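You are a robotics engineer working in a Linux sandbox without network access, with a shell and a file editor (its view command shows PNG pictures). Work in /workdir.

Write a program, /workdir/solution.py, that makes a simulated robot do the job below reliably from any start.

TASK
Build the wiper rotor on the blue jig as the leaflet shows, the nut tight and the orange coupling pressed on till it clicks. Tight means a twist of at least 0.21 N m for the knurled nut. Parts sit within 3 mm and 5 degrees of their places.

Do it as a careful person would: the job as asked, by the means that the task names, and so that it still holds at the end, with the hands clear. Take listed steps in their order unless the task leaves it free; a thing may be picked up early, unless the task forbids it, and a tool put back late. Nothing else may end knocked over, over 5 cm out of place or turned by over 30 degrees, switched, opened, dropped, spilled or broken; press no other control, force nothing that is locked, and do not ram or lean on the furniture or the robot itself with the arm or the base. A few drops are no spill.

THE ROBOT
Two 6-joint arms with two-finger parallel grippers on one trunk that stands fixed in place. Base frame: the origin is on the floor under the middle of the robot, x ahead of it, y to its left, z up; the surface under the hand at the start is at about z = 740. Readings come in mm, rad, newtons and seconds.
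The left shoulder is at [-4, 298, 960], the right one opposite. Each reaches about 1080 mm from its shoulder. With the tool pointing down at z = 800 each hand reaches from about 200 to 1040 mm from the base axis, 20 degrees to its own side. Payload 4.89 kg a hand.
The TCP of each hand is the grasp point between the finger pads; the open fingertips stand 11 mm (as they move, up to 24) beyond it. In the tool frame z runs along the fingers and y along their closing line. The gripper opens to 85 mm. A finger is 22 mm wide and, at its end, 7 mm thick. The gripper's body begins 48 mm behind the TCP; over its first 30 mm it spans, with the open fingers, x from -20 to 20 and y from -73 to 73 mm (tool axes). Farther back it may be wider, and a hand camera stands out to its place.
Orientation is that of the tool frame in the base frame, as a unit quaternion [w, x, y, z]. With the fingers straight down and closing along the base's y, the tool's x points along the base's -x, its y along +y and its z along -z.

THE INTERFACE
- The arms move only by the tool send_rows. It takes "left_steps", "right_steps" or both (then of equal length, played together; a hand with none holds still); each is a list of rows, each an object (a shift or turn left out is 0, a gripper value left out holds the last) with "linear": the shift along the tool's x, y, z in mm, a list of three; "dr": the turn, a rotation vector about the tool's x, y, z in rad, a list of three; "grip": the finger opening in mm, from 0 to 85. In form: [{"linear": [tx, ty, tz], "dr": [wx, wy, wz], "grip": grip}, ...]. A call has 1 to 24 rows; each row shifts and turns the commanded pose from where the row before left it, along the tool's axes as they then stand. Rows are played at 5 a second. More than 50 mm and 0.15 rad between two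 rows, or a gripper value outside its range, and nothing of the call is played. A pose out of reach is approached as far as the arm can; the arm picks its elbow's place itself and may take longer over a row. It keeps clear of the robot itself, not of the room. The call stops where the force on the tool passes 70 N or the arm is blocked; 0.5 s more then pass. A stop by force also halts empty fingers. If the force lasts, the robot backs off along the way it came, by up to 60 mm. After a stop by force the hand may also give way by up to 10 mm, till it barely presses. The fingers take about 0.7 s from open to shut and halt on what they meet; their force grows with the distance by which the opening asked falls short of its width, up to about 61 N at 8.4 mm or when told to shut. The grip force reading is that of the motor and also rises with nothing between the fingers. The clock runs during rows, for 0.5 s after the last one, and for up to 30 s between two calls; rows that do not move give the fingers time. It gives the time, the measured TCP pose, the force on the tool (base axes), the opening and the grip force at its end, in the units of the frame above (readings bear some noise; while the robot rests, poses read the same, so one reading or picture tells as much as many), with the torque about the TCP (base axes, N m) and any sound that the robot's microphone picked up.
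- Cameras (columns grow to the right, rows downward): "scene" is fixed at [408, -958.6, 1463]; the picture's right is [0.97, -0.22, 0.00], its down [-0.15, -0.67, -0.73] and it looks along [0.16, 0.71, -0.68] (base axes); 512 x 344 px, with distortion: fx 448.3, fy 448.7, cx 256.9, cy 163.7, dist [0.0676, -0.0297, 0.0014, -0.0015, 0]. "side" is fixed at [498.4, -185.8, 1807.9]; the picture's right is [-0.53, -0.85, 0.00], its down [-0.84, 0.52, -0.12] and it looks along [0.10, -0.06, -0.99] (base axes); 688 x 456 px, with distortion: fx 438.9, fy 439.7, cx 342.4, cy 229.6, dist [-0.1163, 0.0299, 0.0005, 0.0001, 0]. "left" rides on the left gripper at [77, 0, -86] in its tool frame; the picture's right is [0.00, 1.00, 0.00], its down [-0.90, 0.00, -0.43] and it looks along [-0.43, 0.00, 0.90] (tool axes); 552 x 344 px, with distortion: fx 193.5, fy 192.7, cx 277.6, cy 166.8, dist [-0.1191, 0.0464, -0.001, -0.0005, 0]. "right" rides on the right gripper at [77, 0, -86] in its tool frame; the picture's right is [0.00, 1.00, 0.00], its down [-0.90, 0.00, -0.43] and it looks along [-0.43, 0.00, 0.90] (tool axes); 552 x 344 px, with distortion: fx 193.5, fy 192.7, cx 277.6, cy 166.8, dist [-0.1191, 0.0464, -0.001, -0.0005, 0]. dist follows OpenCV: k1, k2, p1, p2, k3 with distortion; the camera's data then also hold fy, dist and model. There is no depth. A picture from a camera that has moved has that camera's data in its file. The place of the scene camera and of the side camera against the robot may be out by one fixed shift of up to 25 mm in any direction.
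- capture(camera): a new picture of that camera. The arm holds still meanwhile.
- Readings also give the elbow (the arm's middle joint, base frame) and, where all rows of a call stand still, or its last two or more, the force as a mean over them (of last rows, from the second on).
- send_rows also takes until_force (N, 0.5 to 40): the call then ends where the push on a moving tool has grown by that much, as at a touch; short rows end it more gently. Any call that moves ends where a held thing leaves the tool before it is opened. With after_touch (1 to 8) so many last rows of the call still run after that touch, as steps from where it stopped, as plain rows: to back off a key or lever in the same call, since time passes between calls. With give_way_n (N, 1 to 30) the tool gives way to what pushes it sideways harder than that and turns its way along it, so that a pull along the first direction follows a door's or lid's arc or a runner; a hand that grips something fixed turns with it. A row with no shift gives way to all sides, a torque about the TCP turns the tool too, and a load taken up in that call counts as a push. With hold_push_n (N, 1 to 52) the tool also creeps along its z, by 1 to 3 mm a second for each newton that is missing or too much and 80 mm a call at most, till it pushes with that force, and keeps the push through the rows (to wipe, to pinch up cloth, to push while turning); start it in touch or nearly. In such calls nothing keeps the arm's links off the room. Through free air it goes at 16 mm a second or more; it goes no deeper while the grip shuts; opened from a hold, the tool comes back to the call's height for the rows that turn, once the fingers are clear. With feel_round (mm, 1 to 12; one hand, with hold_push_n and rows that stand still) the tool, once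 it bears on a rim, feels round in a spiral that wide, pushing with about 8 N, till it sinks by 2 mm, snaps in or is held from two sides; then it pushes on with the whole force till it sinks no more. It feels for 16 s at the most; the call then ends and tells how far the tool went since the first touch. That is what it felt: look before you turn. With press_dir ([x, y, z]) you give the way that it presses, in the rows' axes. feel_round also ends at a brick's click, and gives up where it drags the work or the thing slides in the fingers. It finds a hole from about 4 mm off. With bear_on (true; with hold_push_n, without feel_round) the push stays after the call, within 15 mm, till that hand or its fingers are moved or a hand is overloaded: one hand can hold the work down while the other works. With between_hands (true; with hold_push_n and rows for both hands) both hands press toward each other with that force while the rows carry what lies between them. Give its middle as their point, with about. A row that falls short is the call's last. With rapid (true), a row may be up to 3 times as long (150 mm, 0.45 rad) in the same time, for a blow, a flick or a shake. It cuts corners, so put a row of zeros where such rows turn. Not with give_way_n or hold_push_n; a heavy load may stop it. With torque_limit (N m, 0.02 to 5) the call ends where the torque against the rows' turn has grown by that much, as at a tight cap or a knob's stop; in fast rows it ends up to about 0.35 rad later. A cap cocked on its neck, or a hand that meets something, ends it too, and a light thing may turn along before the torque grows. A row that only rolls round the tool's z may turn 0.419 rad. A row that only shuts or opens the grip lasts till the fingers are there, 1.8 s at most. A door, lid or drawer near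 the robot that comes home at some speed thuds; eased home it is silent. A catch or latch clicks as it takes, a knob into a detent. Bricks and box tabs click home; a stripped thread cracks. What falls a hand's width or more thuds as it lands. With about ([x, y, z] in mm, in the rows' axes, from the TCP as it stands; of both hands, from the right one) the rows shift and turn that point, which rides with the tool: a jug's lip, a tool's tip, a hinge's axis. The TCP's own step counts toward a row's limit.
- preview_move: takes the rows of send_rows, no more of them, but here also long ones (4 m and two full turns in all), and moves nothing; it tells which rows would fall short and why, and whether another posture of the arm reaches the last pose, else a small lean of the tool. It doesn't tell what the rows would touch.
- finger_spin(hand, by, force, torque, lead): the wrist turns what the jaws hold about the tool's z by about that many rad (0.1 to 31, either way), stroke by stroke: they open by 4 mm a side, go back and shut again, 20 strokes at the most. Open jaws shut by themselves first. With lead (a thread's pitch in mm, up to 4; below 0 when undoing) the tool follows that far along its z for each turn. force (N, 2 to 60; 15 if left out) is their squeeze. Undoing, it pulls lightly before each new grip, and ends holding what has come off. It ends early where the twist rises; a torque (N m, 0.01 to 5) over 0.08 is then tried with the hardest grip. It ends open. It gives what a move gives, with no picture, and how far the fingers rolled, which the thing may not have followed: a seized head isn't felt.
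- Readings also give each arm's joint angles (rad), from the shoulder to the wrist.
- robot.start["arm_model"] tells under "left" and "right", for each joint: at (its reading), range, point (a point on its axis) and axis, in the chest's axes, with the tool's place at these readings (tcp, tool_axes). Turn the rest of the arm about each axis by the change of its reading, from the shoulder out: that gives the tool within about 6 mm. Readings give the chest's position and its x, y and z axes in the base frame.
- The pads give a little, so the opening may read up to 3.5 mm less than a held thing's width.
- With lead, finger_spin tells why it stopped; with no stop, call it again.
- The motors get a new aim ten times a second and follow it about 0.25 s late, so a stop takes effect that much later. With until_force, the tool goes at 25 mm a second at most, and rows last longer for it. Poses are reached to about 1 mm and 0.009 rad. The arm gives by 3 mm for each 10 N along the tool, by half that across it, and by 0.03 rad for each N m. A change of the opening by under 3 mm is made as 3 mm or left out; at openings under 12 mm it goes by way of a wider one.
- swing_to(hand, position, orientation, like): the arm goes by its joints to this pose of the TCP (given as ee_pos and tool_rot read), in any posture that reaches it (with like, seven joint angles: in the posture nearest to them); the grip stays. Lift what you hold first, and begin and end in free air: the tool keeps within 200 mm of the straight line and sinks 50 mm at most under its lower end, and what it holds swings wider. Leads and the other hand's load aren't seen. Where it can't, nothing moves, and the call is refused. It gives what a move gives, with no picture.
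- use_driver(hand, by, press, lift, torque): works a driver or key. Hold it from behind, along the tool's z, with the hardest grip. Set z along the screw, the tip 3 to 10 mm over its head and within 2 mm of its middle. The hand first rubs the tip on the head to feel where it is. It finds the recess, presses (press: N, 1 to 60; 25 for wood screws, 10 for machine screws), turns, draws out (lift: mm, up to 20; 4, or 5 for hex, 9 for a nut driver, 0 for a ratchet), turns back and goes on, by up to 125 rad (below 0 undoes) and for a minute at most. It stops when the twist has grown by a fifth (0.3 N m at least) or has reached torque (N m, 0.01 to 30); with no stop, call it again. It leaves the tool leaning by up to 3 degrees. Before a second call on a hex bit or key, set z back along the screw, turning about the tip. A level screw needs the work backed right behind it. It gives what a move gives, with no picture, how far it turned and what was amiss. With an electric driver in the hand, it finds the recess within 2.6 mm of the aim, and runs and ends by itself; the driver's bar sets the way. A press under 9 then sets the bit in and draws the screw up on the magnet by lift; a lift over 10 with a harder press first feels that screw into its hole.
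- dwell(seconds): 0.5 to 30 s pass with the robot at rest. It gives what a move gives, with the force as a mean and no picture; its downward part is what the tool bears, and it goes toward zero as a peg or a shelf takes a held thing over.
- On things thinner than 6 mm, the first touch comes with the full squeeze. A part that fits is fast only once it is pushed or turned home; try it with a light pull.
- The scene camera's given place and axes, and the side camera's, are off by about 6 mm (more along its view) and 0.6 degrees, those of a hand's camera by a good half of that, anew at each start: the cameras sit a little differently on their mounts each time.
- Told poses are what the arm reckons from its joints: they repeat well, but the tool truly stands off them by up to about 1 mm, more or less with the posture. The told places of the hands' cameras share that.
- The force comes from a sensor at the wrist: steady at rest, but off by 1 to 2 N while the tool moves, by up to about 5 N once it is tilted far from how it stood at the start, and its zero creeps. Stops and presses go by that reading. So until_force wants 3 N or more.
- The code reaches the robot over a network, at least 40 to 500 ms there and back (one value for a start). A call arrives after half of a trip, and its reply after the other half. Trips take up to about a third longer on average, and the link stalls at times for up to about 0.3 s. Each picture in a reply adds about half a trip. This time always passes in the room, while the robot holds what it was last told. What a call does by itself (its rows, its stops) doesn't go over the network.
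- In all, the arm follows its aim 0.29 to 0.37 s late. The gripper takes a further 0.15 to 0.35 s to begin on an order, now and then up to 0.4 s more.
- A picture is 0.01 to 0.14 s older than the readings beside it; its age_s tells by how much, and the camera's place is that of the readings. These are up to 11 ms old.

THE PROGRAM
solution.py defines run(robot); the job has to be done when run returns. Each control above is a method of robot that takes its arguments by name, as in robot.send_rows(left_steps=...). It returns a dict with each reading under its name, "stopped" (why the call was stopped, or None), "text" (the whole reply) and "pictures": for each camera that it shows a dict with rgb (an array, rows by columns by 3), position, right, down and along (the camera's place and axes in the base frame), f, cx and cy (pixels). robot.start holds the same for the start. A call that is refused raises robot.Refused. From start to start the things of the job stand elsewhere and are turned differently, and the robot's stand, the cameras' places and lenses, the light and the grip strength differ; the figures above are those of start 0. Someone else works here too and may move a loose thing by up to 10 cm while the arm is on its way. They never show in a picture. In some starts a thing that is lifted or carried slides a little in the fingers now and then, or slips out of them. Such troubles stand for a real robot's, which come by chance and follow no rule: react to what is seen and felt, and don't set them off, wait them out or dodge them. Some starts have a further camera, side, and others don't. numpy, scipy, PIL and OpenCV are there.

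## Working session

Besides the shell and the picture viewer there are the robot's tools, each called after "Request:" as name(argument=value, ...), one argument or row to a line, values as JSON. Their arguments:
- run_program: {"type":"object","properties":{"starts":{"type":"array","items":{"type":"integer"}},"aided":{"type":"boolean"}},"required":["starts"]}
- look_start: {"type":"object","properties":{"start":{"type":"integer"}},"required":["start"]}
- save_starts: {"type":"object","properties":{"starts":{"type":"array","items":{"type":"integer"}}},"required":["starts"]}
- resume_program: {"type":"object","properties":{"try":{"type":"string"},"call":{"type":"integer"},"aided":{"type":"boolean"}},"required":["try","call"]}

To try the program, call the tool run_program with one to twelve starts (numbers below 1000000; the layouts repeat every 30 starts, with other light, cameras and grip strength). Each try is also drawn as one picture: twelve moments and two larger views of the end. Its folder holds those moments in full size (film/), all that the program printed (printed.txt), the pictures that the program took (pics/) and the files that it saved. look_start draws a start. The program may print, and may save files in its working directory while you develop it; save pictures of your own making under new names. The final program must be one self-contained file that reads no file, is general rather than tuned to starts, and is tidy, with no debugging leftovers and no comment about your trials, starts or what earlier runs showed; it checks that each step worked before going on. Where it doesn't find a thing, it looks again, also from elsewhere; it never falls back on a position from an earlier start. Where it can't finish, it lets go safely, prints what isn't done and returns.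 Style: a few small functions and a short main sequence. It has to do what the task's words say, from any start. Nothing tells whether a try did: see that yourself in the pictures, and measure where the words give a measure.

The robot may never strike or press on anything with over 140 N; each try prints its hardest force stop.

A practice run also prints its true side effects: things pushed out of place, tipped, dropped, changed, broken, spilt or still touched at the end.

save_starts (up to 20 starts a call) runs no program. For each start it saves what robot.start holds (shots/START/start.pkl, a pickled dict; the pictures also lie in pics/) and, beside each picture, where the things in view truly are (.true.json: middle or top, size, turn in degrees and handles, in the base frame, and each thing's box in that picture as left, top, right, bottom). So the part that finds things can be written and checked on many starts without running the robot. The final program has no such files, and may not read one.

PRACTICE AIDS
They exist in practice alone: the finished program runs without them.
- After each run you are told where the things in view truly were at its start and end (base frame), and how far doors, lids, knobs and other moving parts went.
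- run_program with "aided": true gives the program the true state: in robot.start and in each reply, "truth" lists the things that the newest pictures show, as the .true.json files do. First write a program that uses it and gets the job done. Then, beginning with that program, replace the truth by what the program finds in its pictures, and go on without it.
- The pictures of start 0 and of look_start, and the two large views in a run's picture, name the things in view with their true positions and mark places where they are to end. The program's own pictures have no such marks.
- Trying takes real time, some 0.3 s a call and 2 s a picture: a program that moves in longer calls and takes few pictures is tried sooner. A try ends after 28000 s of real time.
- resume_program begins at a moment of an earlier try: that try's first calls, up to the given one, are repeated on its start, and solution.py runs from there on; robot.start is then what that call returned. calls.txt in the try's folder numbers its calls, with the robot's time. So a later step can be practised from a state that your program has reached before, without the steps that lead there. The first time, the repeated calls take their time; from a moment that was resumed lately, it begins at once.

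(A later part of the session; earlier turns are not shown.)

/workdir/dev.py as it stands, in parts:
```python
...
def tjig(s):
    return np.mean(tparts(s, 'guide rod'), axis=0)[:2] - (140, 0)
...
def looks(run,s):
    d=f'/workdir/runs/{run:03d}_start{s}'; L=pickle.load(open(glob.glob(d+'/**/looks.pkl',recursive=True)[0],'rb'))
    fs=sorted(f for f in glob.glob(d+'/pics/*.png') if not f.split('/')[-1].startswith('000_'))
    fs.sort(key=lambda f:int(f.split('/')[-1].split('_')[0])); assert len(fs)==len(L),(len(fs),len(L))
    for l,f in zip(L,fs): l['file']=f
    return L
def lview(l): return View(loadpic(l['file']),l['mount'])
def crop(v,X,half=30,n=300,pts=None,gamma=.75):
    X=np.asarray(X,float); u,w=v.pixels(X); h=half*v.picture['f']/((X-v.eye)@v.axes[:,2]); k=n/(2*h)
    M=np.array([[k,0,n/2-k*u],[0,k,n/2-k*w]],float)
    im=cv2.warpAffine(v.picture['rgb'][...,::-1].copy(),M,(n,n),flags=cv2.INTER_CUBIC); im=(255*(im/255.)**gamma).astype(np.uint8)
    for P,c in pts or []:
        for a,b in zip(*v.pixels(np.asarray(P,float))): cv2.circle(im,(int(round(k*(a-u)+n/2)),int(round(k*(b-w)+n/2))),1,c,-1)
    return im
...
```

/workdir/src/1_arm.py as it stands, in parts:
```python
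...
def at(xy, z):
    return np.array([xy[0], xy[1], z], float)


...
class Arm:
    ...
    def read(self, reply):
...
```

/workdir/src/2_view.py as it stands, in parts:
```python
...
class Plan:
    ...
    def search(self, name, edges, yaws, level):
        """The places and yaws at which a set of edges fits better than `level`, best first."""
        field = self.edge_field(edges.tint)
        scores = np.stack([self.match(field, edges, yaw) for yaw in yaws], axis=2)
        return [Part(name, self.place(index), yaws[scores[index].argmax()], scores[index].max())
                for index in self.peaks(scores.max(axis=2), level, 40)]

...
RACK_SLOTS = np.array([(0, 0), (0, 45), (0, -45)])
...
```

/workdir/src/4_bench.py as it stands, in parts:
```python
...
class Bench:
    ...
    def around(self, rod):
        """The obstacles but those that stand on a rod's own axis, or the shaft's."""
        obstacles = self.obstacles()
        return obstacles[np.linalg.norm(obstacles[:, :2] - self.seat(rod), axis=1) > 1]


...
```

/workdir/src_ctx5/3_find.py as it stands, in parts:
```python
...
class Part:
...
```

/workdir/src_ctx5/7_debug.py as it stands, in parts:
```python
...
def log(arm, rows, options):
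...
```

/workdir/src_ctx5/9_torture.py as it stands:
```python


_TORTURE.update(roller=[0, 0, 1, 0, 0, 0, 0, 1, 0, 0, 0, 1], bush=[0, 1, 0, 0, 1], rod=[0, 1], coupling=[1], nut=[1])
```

```bash
cd /workdir && cat src/5_handle.py
```

```text
# ---------------------------------------------------------------- looking round

def park(arm):
    arm.travel(at(arm.base + (360, 100 if arm.side == "left" else -100, 0), TABLE + 340), 0, height=TABLE + 280)


def look_round(bench, xy):
    """Pictures of a place from all sides."""
    return [bench.arm.look_from(at(xy - back * heading(yaw), TABLE + 330), yaw)
            for yaw, back in [(0, 130), (-140, 150), (-90, 20), (0, 0), (150, 150), (90, 20)]]


def in_the_open(bench, part):
    """Tells whether a finding is a real thing, not a picture in the leaflet."""
    ahead, aside = (part.xy - bench.leaflet.xy) @ about_z(bench.leaflet.yaw)[:2, :2]
    return ahead < 0 or abs(aside) > 215 + ahead / 2


def examine(bench, name, xy):
    """Looks closely at a place: lists a part of that name in whatever pose it is there; tells whether it is."""
    arm, kind, obstacles = bench.arm, KINDS[name], bench.obstacles()
    arm.rise()
    arm.grip(85)
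    for z in (TABLE + 110, TABLE + 175, TRAVEL):
        eyes = [at(xy + (z - TABLE) / 5 * heading(angle), z + 86) for angle in (0, 120, 240)]
        if z == TRAVEL or all(room(arm, eye - tool_axes(90) @ CAMERA, 90, 0, 85, obstacles) > 25 for eye in eyes):
            break
    tag("examine", name, xy)  # DBG
    views = [arm.look_from(eye, 90).without(obstacles) for eye in eyes]
    arm.rise()
    floor, reach = bench.floor(xy), kind.height / 2 + 40
    parts = find_lying(views, name, xy - reach, xy + reach, floor)[:1]
    for part in parts:
        part.floor, part.pose = floor, "lying"
        part.xy, part.yaw, part.score = fit([kind.side], views, part.xy, part.yaw, floor)
    for start in [part.xy for part in parts] + [xy]:
        for pose, shape in [("upright", kind.shape), ("inverted", kind.under)]:
            if shape:
                there, _, share = fit(shape, views, start, 0, floor, (7, 4, 2, 1.5))
                parts.append(Part(name, there, 0, share - 0.15, floor, pose))
    note("examined", xy, z, *parts)  # DBG
    best = max(parts, key=lambda part: part.score, default=None)
    if best and best.score > 0.24:
        bench.loose.append(best)
    return best in bench.loose


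def missing(bench):
    return Counter(name for name, _, _ in STEPS[bench.done:]) - Counter(part.name for part in bench.loose)


def find_fallen(bench, views):
    """Looks for the missing parts in any pose, on the table and on the jig."""
    for name in [name for name in missing(bench) if KINDS[name].side]:
        low, high = bench.jig.xy - (372, 750), bench.jig.xy + (WALL + (-60 if name == "rod" else 25), 490)
        rest = [view.without(bench.obstacles()) for view in views]
        standing = find_small(rest, low, high) + find_small(rest, bench.jig.xy - 100, bench.jig.xy + 100, JIG_TOP)
        hints = sorted(find_lying(rest, name, low, high) + standing, key=lambda part: -part.score)
        note("hints", *hints[:8])  # DBG
        for hint in [part for part in hints if part.name == name and in_the_open(bench, part)][:missing(bench)[name] + 3]:
            if missing(bench)[name] and all(np.linalg.norm(hint.xy - part.xy) > 10 for part in bench.loose):
                examine(bench, name, hint.xy)


def survey(bench, views=()):
    """Lists the loose parts anew; where some are missing, it looks again from other sides."""
    arm, jig = bench.arm, bench.jig
    low, high = jig.xy - (330, 520), jig.xy + (300, 470)
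    arm.rise()
    arm.grip(85)
    for yaw, lane in [(90, -40), (-90, 40)]:
        tag("survey")  # DBG
        stations = np.arange(-450, 250, 115) * np.sin(np.radians(yaw))
        views = list(views) + [arm.look_from(at(jig.xy + (lane + 40 * (-1) ** k, y), TABLE + 350), yaw)
                               for k, y in enumerate(stations[::-1])]
        found = [find_rod(near(views, xy, 8), at(xy, RACK_FLOOR), TABLE + 50, leaning=False)
                 for xy in bench.rack.around(RACK_SLOTS)] + find_large(views, low, high) + find_small(views, low, high)
        note("found", *found)  # DBG
        bench.loose = []
        for part in sorted(found, key=lambda part: (part.name == "coupling", np.linalg.norm(part.xy - jig.xy))):
            if (part.score > (0.5 if part.name == "rod" else 0.33) and in_the_open(bench, part)
                    and np.linalg.norm(part.xy - jig.xy) > 85 and missing(bench)[part.name]):
                if part.name == "coupling":
                    examine(bench, part.name, part.xy)
                else:
                    bench.loose.append(part)
        if not missing(bench):
            break
    bench.bare = Plan(views, low, high, TABLE, 5.0)
    if missing(bench):
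        find_fallen(bench, views)
    if missing(bench):
        tag("round")  # DBG
        find_fallen(bench, look_round(bench, jig.xy))


def prepare(bench):
    """Finds the jig, calibrates the camera on it, and finds everything else."""
    park(bench.left)
    bench.jig = Part("jig", find_jig(bench.arm))
    views = look_round(bench, bench.jig.xy)
    calibrate(bench.arm, views, bench.jig)
    bench.rack, bench.leaflet = find_fixtures(views, bench.jig)
    note(bench.jig, bench.rack, bench.leaflet)  # DBG
    survey(bench, views)


# ---------------------------------------------------------------- taking and putting

def seize(bench, arm, part, grasp, pos, deeper=0.0):
    """Goes down to a loose part and shuts the fingers on it."""
    arm.go(pos + 32 * UP, step=12)
    arm.feel(pos - deeper * UP)
    if np.linalg.norm(arm.pos - pos) > 3 + deeper:
        raise Lost(f"something is in the way at the {part.name}")
    arm.grip(grasp.width - 5.5)
    note("gripped", arm.pos, arm.pos - pos, arm.width, arm.reply[arm.side + "_grip_force"], arm.force)  # DBG
    if not -2.2 < arm.width - grasp.width < (2.2 if grasp.pose == "upright" else 9):
        arm.grip(grasp.opening)
        raise Lost(f"the fingers did not close on the {part.name}")
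    arm.held = grasp
    bench.loose.remove(part)


def pick(bench, arm, part, grasp, yaw):
    """Takes a standing part, after a close look at it."""
    arm.travel(at(grasp.pos(part.xy, part.floor, yaw), TRAVEL), yaw, grasp.tilt)
    arm.grip(grasp.opening)
    arm.go(grasp.pos(part.xy, part.floor + (50 if part.name in ("roller", "rod", "shaft") else 40), yaw))
    if part.name != "rod":
        tag("hover", part.name, part.xy, part.yaw)  # DBG
        xy, part.yaw, share = fit(KINDS[part.name].shape, [arm.look()], part.xy, part.yaw, part.floor)
        note("hover", part.name, xy, xy - part.xy, share, "yaw", yaw, "tilt", grasp.tilt)  # DBG
        if share < 0.28:
            raise Lost(f"the {part.name} is no longer where it was")
        part.xy = xy
    grasp.turn = part.yaw - yaw
    seize(bench, arm, part, grasp, grasp.pos(part.xy, part.floor, yaw))


def pick_low(bench, arm, part, grasp, pos, yaw, tilt):
    """Takes a part that is not upright, and turns it in the air as the grasp demands."""
    note("pick low", part, pos, yaw, tilt, grasp.tilt, grasp.width)  # DBG
    arm.travel(at(pos, TRAVEL), yaw, tilt)
    arm.grip(grasp.opening)
    seize(bench, arm, part, grasp, pos, deeper=3)
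    grasp.foot = grasp.foot + arm.axes[2] * (pos[2] - arm.pos[2])
    arm.rise(max(clear_height(arm, pos[:2], yaw, bench.obstacles()), TABLE + 85), step=15)
    arm.go(arm.aim, yaw, grasp.tilt)


def carry(bench, arm, xy, foot, yaw):
    """Brings the held part's foot to a place, steadily and no higher than the things on the way demand."""
    grasp, obstacles = arm.held, bench.obstacles()
    goal = grasp.pos(xy, foot, yaw)
    poses = arm.route(goal, yaw, grasp.tilt)
    for way in np.linspace(poses[:-1], poses[1:], 40, axis=1):
        heights = np.maximum.accumulate([clear_height(arm, pose[:2], pose[2], obstacles) for pose in way])
        for leg in sorted({np.searchsorted(heights, heights[0] + 20) - 1, len(way) - 1}):
            arm.rise(heights[leg], step=20)
            arm.go(at(way[leg], max(heights[leg], arm.aim[2])), way[leg, 2], step=25)
    arm.go(goal, step=20)
    tag("over", grasp.name, xy, foot)  # DBG
    arm.look()  # DBG


def lower(arm, xy, foot):
    """Feels the held part down till its foot is at a height or it touches; returns the foot's height."""
    arm.feel(arm.held.pos(xy, foot, arm.yaw))
    note("lowered", arm.pos + arm.axes @ arm.held.foot, "aim", xy, foot)  # DBG
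    return (arm.pos + arm.axes @ arm.held.foot)[2]


def captive(arm):
    """Tells whether the held part is hemmed in from both sides, as in a socket."""
    middle, touches = arm.pos + 2.5 * UP, []
    for side in (-8, 8):
        arm.go(middle)
        touches.append(arm.feel(middle + side * arm.axes[:, 1], force=4))
    arm.go(middle)
    note("captive", touches)  # DBG
    return all(touches)


NUDGES = np.vstack([(0, 0), 2 * heading((0, 180, 90, 270)), 3.5 * heading((0, 180, 45, 225, 135, 315))])


def enter(arm, xy, goal, play=2.5):
    """Lowers the held part to a height; where it catches, it is lifted and tried a little aside."""
    for nudge in NUDGES @ about_z(arm.yaw)[:2, :2].T:
        arm.go(at(arm.held.pos(xy + nudge, 0, arm.yaw), arm.aim[2]))
        reached = lower(arm, xy + nudge, goal - 2)
        if reached < goal + play or arm.held.name in ("shaft", "rod") and captive(arm):
            return
        arm.rise(arm.pos[2] + 6, step=10)
    raise Lost(f"the {arm.held.name} did not go into its place")


def release(arm):
    opening, arm.held = arm.held.width + 13, None
    arm.grip(opening)
    arm.rise(arm.pos[2] + 55, step=15)
    arm.rise()


def free_spots(bench, arm):
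    """Places for the held part, the best first: the rack's slots for an upright rod, else bare table."""
    grasp, plan, obstacles = arm.held, bench.bare, bench.obstacles(len(STEPS))
    if grasp.name == "rod" and grasp.pose == "upright":
        return [xy for xy in bench.rack.around(RACK_SLOTS) if all(np.linalg.norm(xy - p.xy) > 15 for p in bench.loose)]
    plain = np.linalg.norm(np.nan_to_num(plan.colour, nan=1) * (1, 4, 2), axis=2) < 0.45
    wide = cv2.distanceTransform(np.pad(plain, 1).astype(np.uint8), cv2.DIST_L2, 5)[1:-1, 1:-1] * plan.scale
    spots = [xy for xy in plan.place(4 * np.argwhere(wide[::4, ::4] > grasp.radius + 15))
             if np.linalg.norm(xy - bench.jig.xy) > 150 and np.linalg.norm(xy - bench.arm.base[:2]) > 400
             and all(a.reaches(at(xy, TRAVEL + 30), a.bearing(xy)) for a in (arm, bench.arm))]
    free = [gap(at(xy, TABLE - 99)[None], obstacles) - grasp.radius for xy in spots]
    order = np.argsort([np.linalg.norm(xy - arm.pos[:2]) / 15 - min(f, 50) for xy, f in zip(spots, free)])
    return [spots[k] for k in order if free[k] > 12]


def put_down(bench, arm):
    """Puts the held part on a free place, a lying one so that there is room to stand it up even if it rolls."""
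    grasp, obstacles = arm.held, bench.obstacles()
    floor = RACK_FLOOR if grasp.name == "rod" and grasp.pose == "upright" else TABLE
    for xy in free_spots(bench, arm):
        yaws = np.arange(-180, 180, 7.5)
        if grasp.pose == "lying":
            parts = [Part(grasp.name, xy + 12 * (-1) ** k * heading(yaw + grasp.turn + 90), yaw + grasp.turn, pose="lying")
                     for k, yaw in enumerate(yaws)]
            good = [bool(plan_low(bench, bench.arm, part, turning(part))) for part in parts]
            yaws = yaws[np.all([np.roll(good, k) for k in range(-2, 3)], axis=0)]
        yaw, free = best_yaw(arm, grasp, xy, floor, obstacles, yaws) if len(yaws) else (0, 0)
        if free >= 2:
            break
    else:
        raise Trouble(f"there is no room to put the {grasp.name} down")
    note("put down", grasp.name, grasp.pose, xy, yaw, free)  # DBG
    carry(bench, arm, xy, floor + 50, yaw)
    if floor == RACK_FLOOR:
        enter(arm, xy, floor)
    else:
        lower(arm, xy, floor - 4)
    release(arm)
    return Part(grasp.name, xy, yaw + grasp.turn, floor=floor)


def shift(bench, part):
    """One move toward standing a part where the right hand can take it; the left hand helps where it must."""
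    for arm in (bench.arm, bench.left):
        low = part.pose != "upright" and plan_righting(bench, arm, part)
        way = low or part.pose != "lying" and plan_pick(arm, part, bench.obstacles(but=part))
        if way:
            break
    else:
        raise Trouble(f"neither hand can get at the {part.name}")
    if arm is bench.left:
        park(bench.arm)
    if arm is bench.left and not low:
        arm.grip(85)
        calibrate(arm, [arm.look_from(at(bench.jig.xy + (x, 280), TABLE + 330), 0) for x in (-270, -210, -150)])
    (pick_low if low else pick)(bench, arm, part, *way)
    put = put_down(bench, arm)
    if arm is bench.left:
        park(arm)
    if part.pose == "upright" or put.floor == RACK_FLOOR:
        bench.loose.append(put)
    elif not examine(bench, put.name, put.xy):
        raise Lost(f"the {put.name} did not stay where it was put")


def awkward(bench, part):
    """Tells whether the right hand could not take a part upright once the rotor has grown."""
    stage = max(k for k, step in enumerate(STEPS) if step[0] == part.name)
    return (part.pose != "upright" or part.floor == JIG_TOP or part.name not in ("shaft", "rod")
            and not plan_pick(bench.arm, part, bench.obstacles(stage, part, used_up=True), upright=True))


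def make_room(bench):
    """Stands up what has fallen, and shifts the parts that stand awkwardly."""
    for _ in range(5):
        parts = [part for part in bench.loose if awkward(bench, part)]
        for part in sorted(parts, key=lambda part: part.pose == "upright"):
            if awkward(bench, part):
                shift(bench, part)


def take(bench, name, goal):
    """Picks up the part of that name which is nearest to its goal."""
    for _ in range(5):
        parts = sorted((p for p in bench.loose if p.name == name), key=lambda p: np.linalg.norm(p.xy - goal))
        if not parts:
            raise Trouble(f"no {name} was found")
        for part in parts:
            way = part.pose == "upright" and plan_pick(bench.arm, part, bench.obstacles(but=part), name != "rod")
            if way:
                return pick(bench, bench.arm, part, *way)
        shift(bench, parts[0])
    raise Trouble(f"the hand cannot get at the {name}")
```

```bash
cd /workdir && cat src/6_steps.py src/7_debug.py src/9_res.py src/9_torture.py; cat build.sh
```

```text
# ---------------------------------------------------------------- the steps

def present(bench, rod, foot, above):
    """Brings the held part over its place, turned as it must sit and with room for the hand."""
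    arm, grasp = bench.arm, bench.arm.held
    yaws = bench.jig.yaw - grasp.turn + np.array(ARMS) if grasp.name in ("shaft", "spider") else None
    yaw, free = best_yaw(arm, grasp, bench.seat(rod), foot, bench.around(rod), yaws)
    note("present", grasp.name, yaw, free)  # DBG
    if free < 0:
        raise Trouble(f"there is no room for the hand to fit the {grasp.name}")
    carry(bench, arm, bench.tips[rod] if grasp.name in ("bush", "roller") else bench.seat(rod), above, yaw)


def stand(bench, rod, foot):
    """The shaft between the jig's pins, or a rod into its socket."""
    present(bench, rod, foot, foot + 38)
    enter(bench.arm, bench.seat(rod), foot)


def thread(bench, rod, foot):
    """A bush or a roller over the tip of its rod, and down as far as the rod lets the hand go."""
    arm = bench.arm
    lowest = max(foot - 2, ROD_TIP - 43 - KINDS[arm.held.name].hang)
    present(bench, rod, lowest, ROD_TIP + 25)
    enter(arm, bench.tips[rod], ROD_TIP - 15)
    lower(arm, bench.seat(rod), ROD_TIP - 32)
    lower(arm, bench.seat(rod), lowest)


def slide_on(bench, rod, foot):
    """A part down over the shaft's tip, till it rests."""
    name = bench.arm.held.name
    present(bench, rod, foot, SHAFT_TIP + 18)
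    enter(bench.arm, bench.jig.xy, foot + KINDS[name].proud, play=4 if name in ("spider", "coupling") else 10)


FITTING = {"shaft": stand, "rod": stand, "bush": thread, "roller": thread}


def straighten(bench):
    """Takes each rod that leans by its top roller and sets it upright, so that the spider's holes meet it."""
    arm, (grasp, _), foot = bench.arm, next(grasps("roller")), ROLLER_TOP - 24
    for rod, tip in enumerate(bench.tips):
        lean = (tip - bench.seat(rod)) * 0.8
        if np.linalg.norm(lean) > 1.5:
            note("straighten", rod, lean)  # DBG
            yaw, _ = best_yaw(arm, grasp, bench.seat(rod), foot, bench.around(rod))
            pos = grasp.pos(bench.seat(rod), foot, yaw)
            arm.travel(at(pos[:2] + lean, TRAVEL), yaw)
            arm.grip(grasp.opening + 6)
            arm.go(pos + at(lean, 45))
            arm.feel(pos + at(lean, 0))
            arm.grip(KINDS["roller"].width - 3)
            arm.go(pos)
            arm.grip(grasp.opening)
            arm.rise(step=20)


def top_height(bench, opening, expected):
    """Feels for the top of what is on the shaft with the fingertips; returns by how much it is too high."""
    arm = bench.arm
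    arm.rise(TRAVEL + 10, step=10)
    arm.grip(opening)
    arm.feel(at(bench.jig.xy, expected + FINGERTIPS - 3))
    note("top height", arm.pos[2] - FINGERTIPS - expected)  # DBG
    return arm.pos[2] - FINGERTIPS - expected


def tighten(bench):
    """Runs the nut down the thread till it takes well over the twist that is asked for."""
    arm, (grasp, _), seat = bench.arm, next(grasps("nut")), STEPS[bench.done][2]
    arm.travel(at(bench.jig.xy, TRAVEL), arm.bearing(bench.jig.xy))
    arm.grip(grasp.opening)
    arm.feel(grasp.pos(bench.jig.xy, seat + KINDS["nut"].proud, arm.yaw))
    for _ in range(4):
        reply = arm.read(bench.robot.finger_spin(hand=arm.side, by=24, force=15, torque=0.32, lead=2.2))
        log(arm, [], {}); note("spin", arm.pos, reply.get("fingers rolled"), reply["text"][-60:])  # DBG
        if reply["stopped"]:
            break
    height = top_height(bench, 17, seat + KINDS["nut"].height)
    arm.rise(step=15)
    if "rose to the torque" not in reply["text"] or height > 3:
        raise Trouble("the nut did not come tight at the end of its thread")


def press_home(bench):
    """Presses on the coupling with the shut fingers, ever harder, till it has clicked."""
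    arm, top = bench.arm, STEPS[bench.done][2] + KINDS["coupling"].height
    arm.travel(at(bench.jig.xy, TRAVEL + 10), arm.bearing(bench.jig.xy))
    top_height(bench, 0, top)
    for push in (15, 25, 35, 45, 52):
        if "snap" not in arm.heard:
            arm.send([{}] * 8, hold_push_n=push)
            note("press", push, arm.pos, arm.force)  # DBG
    height = top_height(bench, 0, top)
    arm.rise(TRAVEL + 10, step=10)
    if "snap" not in arm.heard or height > 3:
        raise Trouble("the coupling did not click home")


def find_tip(bench, views, rod, steps):
    """Where a rod's tip leans to: seen on the bare rod, or on the top roller where little of it is bare."""
    seat = bench.seat(rod)
    top = max([JIG_TOP + 16] + [foot + KINDS[name].height for name, k, foot in steps if k == rod and name != "rod"])
    if ROD_TIP - top > 60:
        return find_rod(views, at(seat, ROD_FOOT), top + 3)
    xy, _, share = fit(KINDS["roller"].shape, views, seat, 0, top - 32, (6, 3, 1.5))
    return Part("rod", seat + (xy - seat) * (ROD_TIP - ROD_FOOT) / (top - ROD_FOOT), 0, share)


def rod_stands(bench, rod, tip):
    """Makes sure of a rod that seems to stand in its socket by shutting the fingers on it."""
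    arm, (grasp, _), foot = bench.arm, next(grasps("rod")), ROD_FOOT + 10
    yaw, free = best_yaw(arm, grasp, tip.xy, foot, bench.around(rod))
    note("in place rod", tip, tip.xy - bench.seat(rod), free)  # DBG
    if tip.score < 0.5 or free < 0:
        return False
    arm.travel(at(tip.xy, TRAVEL), yaw)
    arm.grip(grasp.opening)
    arm.go(grasp.pos(tip.xy, foot + 40, yaw))
    arm.feel(grasp.pos(tip.xy, foot, yaw))
    arm.grip(grasp.width - 4)
    there = abs(arm.width - grasp.width) < 2
    note("pinch", arm.width)  # DBG
    arm.grip(grasp.opening)
    arm.rise(step=20)
    arm.grip(85)
    return there


def in_place(bench, offered=True):
    """Looks at the rotor, twice if need be: tells whether this step's part is on, and finds the rods' tips."""
    arm, (name, rod, foot) = bench.arm, STEPS[bench.done]
    arm.rise()
    arm.grip(85)
    for offsets in (85 * heading((90, 150, 210, 270)), 65 * heading((290, 240, 120, 70))):
        tag("inspect", name, rod, foot)  # DBG
        views = [arm.look_from(at(bench.jig.xy + offset, TRAVEL + 86), 0) for offset in offsets]
        if not offered:
            there = False
        elif name == "rod":
            there = rod_stands(bench, rod, find_tip(bench, views, rod, []))
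        else:
            fits = [fit(KINDS[name].shape, views, bench.seat(rod), bench.jig.yaw, height)
                    for height in {foot, foot + KINDS[name].proud}]
            note("in place", name, *[c for xy, yaw, share in fits for c in (xy - bench.seat(rod), yaw, share)])  # DBG
            there = max(share for _, _, share in fits) > (0.42 if name in ("spider", "disc") else 0.32)
            there = there and (name != "shaft" or has_stem(views, bench.jig.xy, JIG_TOP))
        if there or not offered:
            break
    steps = STEPS[:bench.done + there]
    if len(steps) < 17:
        tips = [find_tip(bench, views, k, steps) for k in range(min(len(steps) - 1, 3))]
        note("tips", *[c for k, t in enumerate(tips) for c in (t.xy - bench.seat(k), t.score)])  # DBG
        bench.tips = [tip.xy for tip in tips]
    return there


def tidy(bench):
    """Puts down what a hand still holds, and gets the left arm out of the way."""
    for arm in (bench.left, bench.arm):
        if arm.held:
            put_down(bench, arm)
        arm.rise()
    park(bench.left)


def fit_next(bench):
    """Fits the leaflet's next part; where that goes amiss, it looks round and tries again."""
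    name, rod, foot = STEPS[bench.done]
    note("STEP", bench.done, name, rod, bench.arm.reply["time"])  # DBG
    offered = False
    for again in range(10):
        try:
            if again:
                tidy(bench)
                if in_place(bench, offered):
                    return
                survey(bench)
            if again or not bench.done:
                make_room(bench)
            if name == "spider":
                straighten(bench)
            take(bench, name, bench.seat(rod))
            offered, bench.arm.heard = True, ""
            FITTING.get(name, slide_on)(bench, rod, foot)
            release(bench.arm)
            if in_place(bench):
                return
            print(f"The {name} is not in its place; looking again.")
        except Lost as why:
            note("LOST", str(why))  # DBG
            print(f"It seems that {why}; looking again.")
    raise Trouble(f"the {name} could not be fitted")


def let_go(bench):
    """Leaves both hands empty and clear of the work, as far as that can be done."""
    def set_down(arm):
        if arm.held:
            arm.feel(at(arm.pos, TABLE + FINGERTIPS))
            release(arm)
        park(arm)

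    for action, subject in [(tidy, bench), (set_down, bench.left), (set_down, bench.arm)]:
        try:
            action(subject)
        except (Trouble, bench.robot.Refused) as why:
            print(f"While clearing up, {why}.")


def run(robot):
    bench = Bench(robot)
    try:
        prepare(bench)
        for name, _, _ in STEPS:
            fit_next(bench)
            if name == "nut":
                tighten(bench)
            if name == "coupling":
                press_home(bench)
            bench.done += 1
        print("The rotor is built, the nut is tight and the coupling has clicked.")
    except (Trouble, robot.Refused) as why:
        note("STOPPED", str(why))  # DBG
        print(f"Stopped: {why}.  Not done:", ", ".join(name for name, _, _ in STEPS[bench.done:]))
    let_go(bench)
    tag("end"); bench.arm.look_from(at(bench.jig.xy - (120, 0), TABLE + 330), 0)  # DBG


_LOG = {"call": 0, "pics": []}


def note(*things):
    def short(x):
        if isinstance(x, Part):
            return "%s %s yaw %.1f sc %.2f" % (x.name + {"upright": "", "lying": "/L", "inverted": "/I"}[x.pose], np.round(x.xy, 1), x.yaw, x.score)
        return np.round(x, 2).tolist() if isinstance(x, (np.ndarray, float, np.floating)) else x
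    with open("log.txt", "a") as f:
        print("#%d" % _LOG["call"], *[short(x) for x in things], file=f)


def log(arm, rows, options):
    _LOG["call"] += 1
    r = arm.reply
    heard = [line for line in r["text"].split("\n") if line.startswith("heard")]
    if arm.held and abs(arm.width - _LOG.get("w", 0)) > 0.5 and _LOG.get("held"):
        note("    width changed", _LOG["w"], arm.width)
    _LOG["w"], _LOG["held"] = arm.width, arm.held
    if "short" in r["text"] or "reach" in r["text"]:
        note("    TEXT", r["text"].replace("\n", " | "))
    if r["stopped"] or heard:
        note("   ", arm.side, arm.pos, "F", arm.force, "w", arm.width, heard, (r["stopped"] or "").replace("the force on the tool changed by as much as was asked", "TOUCH").split("; the commanded")[0][:150])


def log_look(arm, reply):
    _LOG["call"] += 1
    import pickle
    _LOG["pics"].append(dict(call=_LOG["call"], side=arm.side, pos=arm.pos, axes=arm.axes, yaw=arm.yaw, tilt=arm.tilt, width=arm.width,
                             mount=arm.mount, truth=reply.get("truth"), tag=_LOG.get("tag")))
    pickle.dump(_LOG["pics"], open("looks.pkl", "wb"))


_TORTURE = {}


def torture(arm, rows, options):
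    """Practice only: opens the fingers at a random moment of a carry."""
    if not arm.held or not _TORTURE:
        return
    rng = _LOG.setdefault("rng", np.random.default_rng(int(abs(arm.robot.start["right_ee_pos"][0]) * 10 + abs(arm.robot.start["pictures"]["scene"]["position"][0]) * 100)))
    if _LOG.get("grasp") is not arm.held:
        _LOG["grasp"], chances = arm.held, _TORTURE.get(arm.held.name, [])
        plain = arm.held.pose == "upright" and abs(arm.held.tilt) < 36
        _LOG["rows"] = rng.integers(2, 27) if plain and chances and chances.pop(0) else 10 ** 6
    if options:
        _LOG["rows"] = 10 ** 6
    if _LOG["rows"] < len(rows):
        k = _LOG["rows"]
        rows = rows[:k + 3]
        rows[k] = dict(rows[k], grip=arm.held.width + 8)
        name, arm.held = arm.held.name, None
        arm.send(rows)
        note("TORTURE", name, arm.pos)
        raise Lost(f"the {name} was let fall for practice")
    _LOG["rows"] -= len(rows)


def tag(*what):
    _LOG["tag"] = what


def resume(robot, done):
    if "arm_model" not in robot.start:
        robot.start["arm_model"] = {"left": {"point": [[60.0, 420.0, 0.0]]}, "right": {"point": [[60.0, -420.0, 0.0]]}}
    bench = Bench(robot)
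    bench.done = done
    try:
        bench.arm.rise()
        bench.arm.grip(85)
        prepare(bench)
        bench.done -= 1
        in_place(bench, False) if 3 < done < 17 else None
        bench.done += 1
        for _ in range(3):
            try:
                make_room(bench)
                break
            except Lost as why:
                note("LOST", str(why)); tidy(bench); survey(bench)
        for name, _, _ in STEPS[done:_UNTIL]:
            fit_next(bench)
            if name == "nut":
                tighten(bench)
            if name == "coupling":
                press_home(bench)
            bench.done += 1
        print("done")
    except (Trouble, robot.Refused) as why:
        note("STOPPED", str(why))
        print("Stopped", why)
    let_go(bench)


_UNTIL = 20


def find_jig(arm):
    arm.look_from(at((540, -250), TABLE + 420), 0)
    return np.array([626.0, -201.0])


def run(robot):
    resume(robot, 19)


_TORTURE.update(shaft=[1, 1], spider=[1, 1], disc=[1, 1], rod=[0, 1])
#!/bin/sh
# dev build (with debug lines); "./build.sh final" strips them
cd /workdir
if [ "$1" = final ]; then cat src/[1-6]_*.py | grep -v '# DBG' > solution.py
else cat src/[1-7]_*.py $1 > solution.py; fi
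python3 -c "import solution"
```

```bash
cd /workdir && cat dev.py ed.py rep.py
```

```text
import importlib.util, subprocess, glob, sys
import numpy as np, cv2
from lib0 import loadpic, start, truth, sheet, zoom, ortho
np.set_printoptions(suppress=True, precision=2, linewidth=170)
exec(''.join(open(f).read() for f in sorted(glob.glob('/workdir/src/[1-8]_*.py'))))
def rpics(run, s, cam='right'):
    return [loadpic(f) for f in sorted(glob.glob(f'/workdir/runs/{run:03d}_start{s}/pics/*{cam}.png'))[1:]]
def tparts(s, name):
    return [np.array(t['centre'], float) for t in truth(s % 30) if t['name'] == name]
def tjig(s):
    return np.mean(tparts(s, 'guide rod'), axis=0)[:2] - (140, 0)
def vortho(v, c, half, z, n=300):
    g = np.linspace(half, -half, n); X, Y = np.meshgrid(g + c[0], g + c[1], indexing='ij')
    u, w = v.pixels(np.dstack([X, Y, np.full_like(X, z)]))
    return cv2.remap(v.picture['rgb'], u.astype(np.float32), w.astype(np.float32), cv2.INTER_CUBIC)[..., ::-1].copy()
def bright(im, k=None):
    im = im.astype(np.float32); return np.clip(im * (k or min(2.5, 245 / np.percentile(im, 99.7))), 0, 255).astype(np.uint8)
class FakeArm(Arm):
    def __init__(self):
        self.mount=np.zeros(6); p=np.radians(25.48); al=np.array([-np.sin(p),0,np.cos(p)]); r=np.array([0,1.,0])
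        self.seats=[np.column_stack([[76.87,0,-85.86],r,np.cross(al,r),al])]
def setup(run,s,n=8):
    arm=FakeArm(); V=[View(p,arm.mount) for p in rpics(run,s)]
    jig=Part('jig',tjig(s)+(3,-5)); calibrate(arm,V[:n],jig)
    for v in V: v.remount(arm.mount)
    return arm,V,jig
def planimg(plan):
    c=np.nan_to_num(plan.colour); L,a,b=c[...,0],c[...,1],c[...,2]; g=L-(a+b)/3
    return np.clip(np.exp(np.dstack([g+b,g,g+a]))*120,0,255).astype(np.uint8)[::-1,::-1].copy()
class PlanArm(FakeArm):
    def __init__(self,side):
        FakeArm.__init__(self); S=start(0); self.side=side
        self.base=np.array(S["arm_model"][side]["point"][0])+S["chest position"]
def fakebench(s):
    b=Bench.__new__(Bench); b.arm=PlanArm('right'); b.left=PlanArm('left'); j=tjig(s)
    b.jig=Part('jig',j); b.rack=Part('rack',j+(140,0)); b.leaflet=Part('leaflet',j+(188,0)); b.done=0
    b.loose=[Part(n,c[:2],floor=TABLE+4*(n=="rod")) for n,t in (('rod','guide rod'),('bush','thrust bush'),('roller','wiper roller')) for c in tparts(s,t)]
    return b
import pickle
def looks(run,s):
    d=f'/workdir/runs/{run:03d}_start{s}'; L=pickle.load(open(glob.glob(d+'/**/looks.pkl',recursive=True)[0],'rb'))
    fs=sorted(f for f in glob.glob(d+'/pics/*.png') if not f.split('/')[-1].startswith('000_'))
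    fs.sort(key=lambda f:int(f.split('/')[-1].split('_')[0])); assert len(fs)==len(L),(len(fs),len(L))
    for l,f in zip(L,fs): l['file']=f
    return L
def lview(l): return View(loadpic(l['file']),l['mount'])
def crop(v,X,half=30,n=300,pts=None,gamma=.75):
    X=np.asarray(X,float); u,w=v.pixels(X); h=half*v.picture['f']/((X-v.eye)@v.axes[:,2]); k=n/(2*h)
    M=np.array([[k,0,n/2-k*u],[0,k,n/2-k*w]],float)
    im=cv2.warpAffine(v.picture['rgb'][...,::-1].copy(),M,(n,n),flags=cv2.INTER_CUBIC); im=(255*(im/255.)**gamma).astype(np.uint8)
    for P,c in pts or []:
        for a,b in zip(*v.pixels(np.asarray(P,float))): cv2.circle(im,(int(round(k*(a-u)+n/2)),int(round(k*(b-w)+n/2))),1,c,-1)
    return im
def tnear(l,name,xy):
    T=[t for t in l['truth'] or [] if name in t['name']]
    return min(T,key=lambda t:np.linalg.norm(np.array(t['centre'][:len(xy)])-xy)) if T else None
def recal(run,s):
    """looks of a run with the mount calibrated by the present code"""
    L=looks(run,s); R=[l for l in L if l['side']=='right']; n=[i for i,l in enumerate(R) if l['tag']]; n=n[0] if n else len(R)
    arm=FakeArm(); V=[View(loadpic(l['file']),arm.mount) for l in R[n-6:n]]
    arm.seats=[l['axes'].T@np.column_stack([v.told_eye-l['pos'],v.told_axes]) for l,v in zip(R[n-6:n],V)]
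    jig=Part('jig',tjig(s)+(3,-5)); calibrate(arm,V,jig)
    for l in R: l['mount']=arm.mount
    return R,jig
def note(*a): pass
def sub(f,a,b):
    f='/workdir/src/'+f; s=open(f).read(); assert s.count(a)==1,(f,s.count(a),a); open(f,'w').write(s.replace(a,b))
def between(f,a,b,new):
    f='/workdir/src/'+f; s=open(f).read(); i=s.index(a); j=s.index(b,i+1) if b else len(s); open(f,'w').write(s[:i]+new+s[j:])
import sys,glob,re
run=int(sys.argv[1])
for d in sorted(glob.glob(f'/workdir/runs/{run:03d}_start*')):
    L=open(d+'/log.txt').read().splitlines(); out=[]
    n=lambda k:sum(k in l for l in L)
    extra=[]; step=None; cnt=0
    for l in L:
        if ' STEP ' in l:
            if step and cnt>{'bush':3,'roller':3}.get(step[1],1): extra.append(f'{step[0]}{step[1]}x{cnt}')
            step=l.split()[2:4]; cnt=0
        cnt+=' lowered ' in l
    g=lambda k,i:[re.sub(r'.*'+k,'',l).strip()[:i] for l in L if k in l]
    print(d.split('start')[1],'lower+',extra,'straight',n('straighten'),'putdown',n('put down'),'TEXT',n('TEXT'),'top',g('top height',5),'press',len(g(' press ',3)),'spin',n(' spin '),'left',n('    left ')+max(n('mount')-1,0))
```

```bash
cd /workdir && cp -r src src_ctx6 && cat > t40.py <<'E'
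import glob,re,numpy as np
from dev import *
for d in sorted(glob.glob('runs/02[36]_start*')):
    L=open(d+'/log.txt').read().splitlines()
    r=[l for l in L if ' rack ' in l][0]; f=[l for l in L if ' found ' in l][0]
    m=re.search(r'rack \[ *([-\d.]+) +([-\d.]+) *\] yaw ([-\d.]+)',r); rack=Part('rack',np.array([float(m[1]),float(m[2])]),float(m[3]))
    rods=np.array([[float(a),float(b)] for a,b in re.findall(r'rod \[ *([-\d.]+) +([-\d.]+) *\]',f)])
    print(d[-7:],(rods-rack.around(RACK_SLOTS)).round(1).tolist(),rack.yaw)
E
python3 t40.py; for s in 122 145 123 127 125 128; do echo == $s; grep -n "TORTURE\|STOPPED\|LOST" runs/026_start$s/log.txt | cut -c1-150 | head -12; done
```

```text
tart100 [[-2.0, 0.4], [-0.9, -0.2], [-0.7, -0.2]] 0.2
tart102 [[-0.2, -0.4], [-0.8, -0.4], [-1.3, 0.4]] 0.1
tart104 [[-0.6, 0.2], [-0.3, 0.0], [-0.4, -0.0]] 0.3
tart105 [[0.0, -0.2], [-0.9, -0.4], [0.0, -0.2]] 0.0
tart107 [[-0.2, 0.0], [-0.6, 0.0], [-0.4, -0.0]] 0.2
tart109 [[-0.2, -0.4], [-0.1, -0.4], [-0.2, -0.4]] -0.0
tart110 [[-0.4, -0.2], [-0.0, -0.4], [-0.6, 0.2]] 0.1
tart111 [[0.4, 0.0], [0.3, 0.2], [-0.2, 0.4]] 0.3
tart112 [[-0.4, 0.0], [-0.8, -0.2], [-1.0, 0.6]] 0.0
tart113 [[-0.4, 0.0], [-0.3, 0.0], [-0.2, -0.0]] 0.2
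tart122 [[0.0, 0.0], [0.0, -0.4], [-0.1, 0.2]] -0.1
tart123 [[0.2, -0.2], [0.0, 0.0], [-0.2, 0.0]] 0.0
tart125 [[-0.6, 0.0], [-0.6, -0.6], [-1.2, -0.0]] 0.1
tart127 [[0.2, 0.2], [-0.7, 0.0], [-0.4, 0.0]] -0.0
tart128 [[-0.2, 0.4], [-0.0, -0.2], [-0.1, -0.2]] 0.1
tart144 [[3.0, -0.2], [-1.3, -0.8], [-0.6, -0.2]] 0.1
tart145 [[-0.2, 0.2], [0.7, 0.2], [-1.0, 0.4]] 0.3
tart149 [[-0.8, 0.0], [-0.8, -0.2], [0.0, -0.0]] 0.1
== 122
21:#89 TORTURE shaft [690.2, -215.2, 954.2]
22:#89 LOST the shaft was let fall for practice
34:#183 STOPPED no shaft was found
== 145
11:#59 TORTURE shaft [723.8, -299.1, 946.6]
12:#59 LOST the shaft was let fall for practice
26:#153 STOPPED no shaft was found
== 123
31:#130 TORTURE rod [765.2, -253.7, 928.6]
32:#130 LOST the rod was let fall for practice
97:#418 STOPPED no rod was found
== 127
32:#139 TORTURE rod [636.1, -157.9, 929.1]
33:#139 LOST the rod was let fall for practice
55:#255 STOPPED no rod was found
== 125
11:#61 TORTURE shaft [625.8, -199.4, 946.8]
12:#61 LOST the shaft was let fall for practice
151:#529 TORTURE spider [652.4, -7.0, 828.7]
152:#529 LOST the spider was let fall for practice
164:#586 TORTURE spider [646.3, -77.5, 993.2]
165:#586 LOST the spider was let fall for practice
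198:#678 LOST the spider did not go into its place
220:#773 TORTURE disc [635.2, -181.1, 986.7]
221:#773 LOST the disc was let fall for practice
229:#825 LOST something is in the way at the disc
237:#878 LOST something is in the way at the disc
244:#931 LOST something is in the way at the disc
== 128
26:#115 TORTURE rod [684.3, -156.9, 963.7]
27:#115 LOST the rod was let fall for practice
91:#387 LOST the roller is no longer where it was
182:#696 TORTURE spider [585.9, -6.2, 837.8]
183:#696 LOST the spider was let fall for practice
195:#754 TORTURE spider [643.2, -134.9, 992.7]
196:#754 LOST the spider was let fall for practice
213:#837 TORTURE disc [708.4, -98.2, 947.3]
214:#837 LOST the disc was let fall for practice
222:#891 LOST something is in the way at the disc
229:#945 LOST something is in the way at the disc
236:#999 LOST something is in the way at the disc
```

```bash
cd /workdir && cat > t41.py <<'E'
from dev import *
ims=[]
for s in (122,145,123,127,125,128):
    L=looks(26,s); j=tjig(s); l=L[-1]; v=lview(l)
    ims.append(crop(v,at(j,770),half=170,n=420))
    tags=[(l['call'],l['tag'][0] if l['tag'] else None) for l in L]
    import itertools
    print(s,j,[(k,len(list(g))) for k,g in itertools.groupby([t for c,t in tags])][-8:])
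cv2.imwrite('v/a.png',np.vstack([np.hstack(ims[:3]),np.hstack(ims[3:])]))
E
python3 t41.py
```

```text
122 [ 725. -250.] [('hover', 1), ('inspect', 8), ('survey', 7), ('examine', 3), ('survey', 7), ('examine', 3), ('round', 6), ('end', 1)]
145 [ 725. -300.] [('hover', 1), ('inspect', 8), ('survey', 7), ('examine', 3), ('survey', 7), ('examine', 3), ('round', 6), ('end', 1)]
123 [ 625. -300.] [('survey', 7), ('examine', 3), ('survey', 7), ('examine', 3), ('round', 6), ('over', 1), ('inspect', 4), ('end', 1)]
127 [ 625. -200.] [('survey', 7), ('examine', 3), ('survey', 7), ('examine', 3), ('round', 6), ('over', 1), ('inspect', 4), ('end', 1)]
125 [ 625. -200.] [('survey', 7), ('examine', 3), ('hover', 1), ('inspect', 8), ('survey', 7), ('examine', 3), ('hover', 1), ('end', 1)]
128 [ 675. -200.] [('survey', 7), ('examine', 3), ('hover', 1), ('inspect', 8), ('survey', 7), ('examine', 3), ('hover', 1), ('end', 1)]
```

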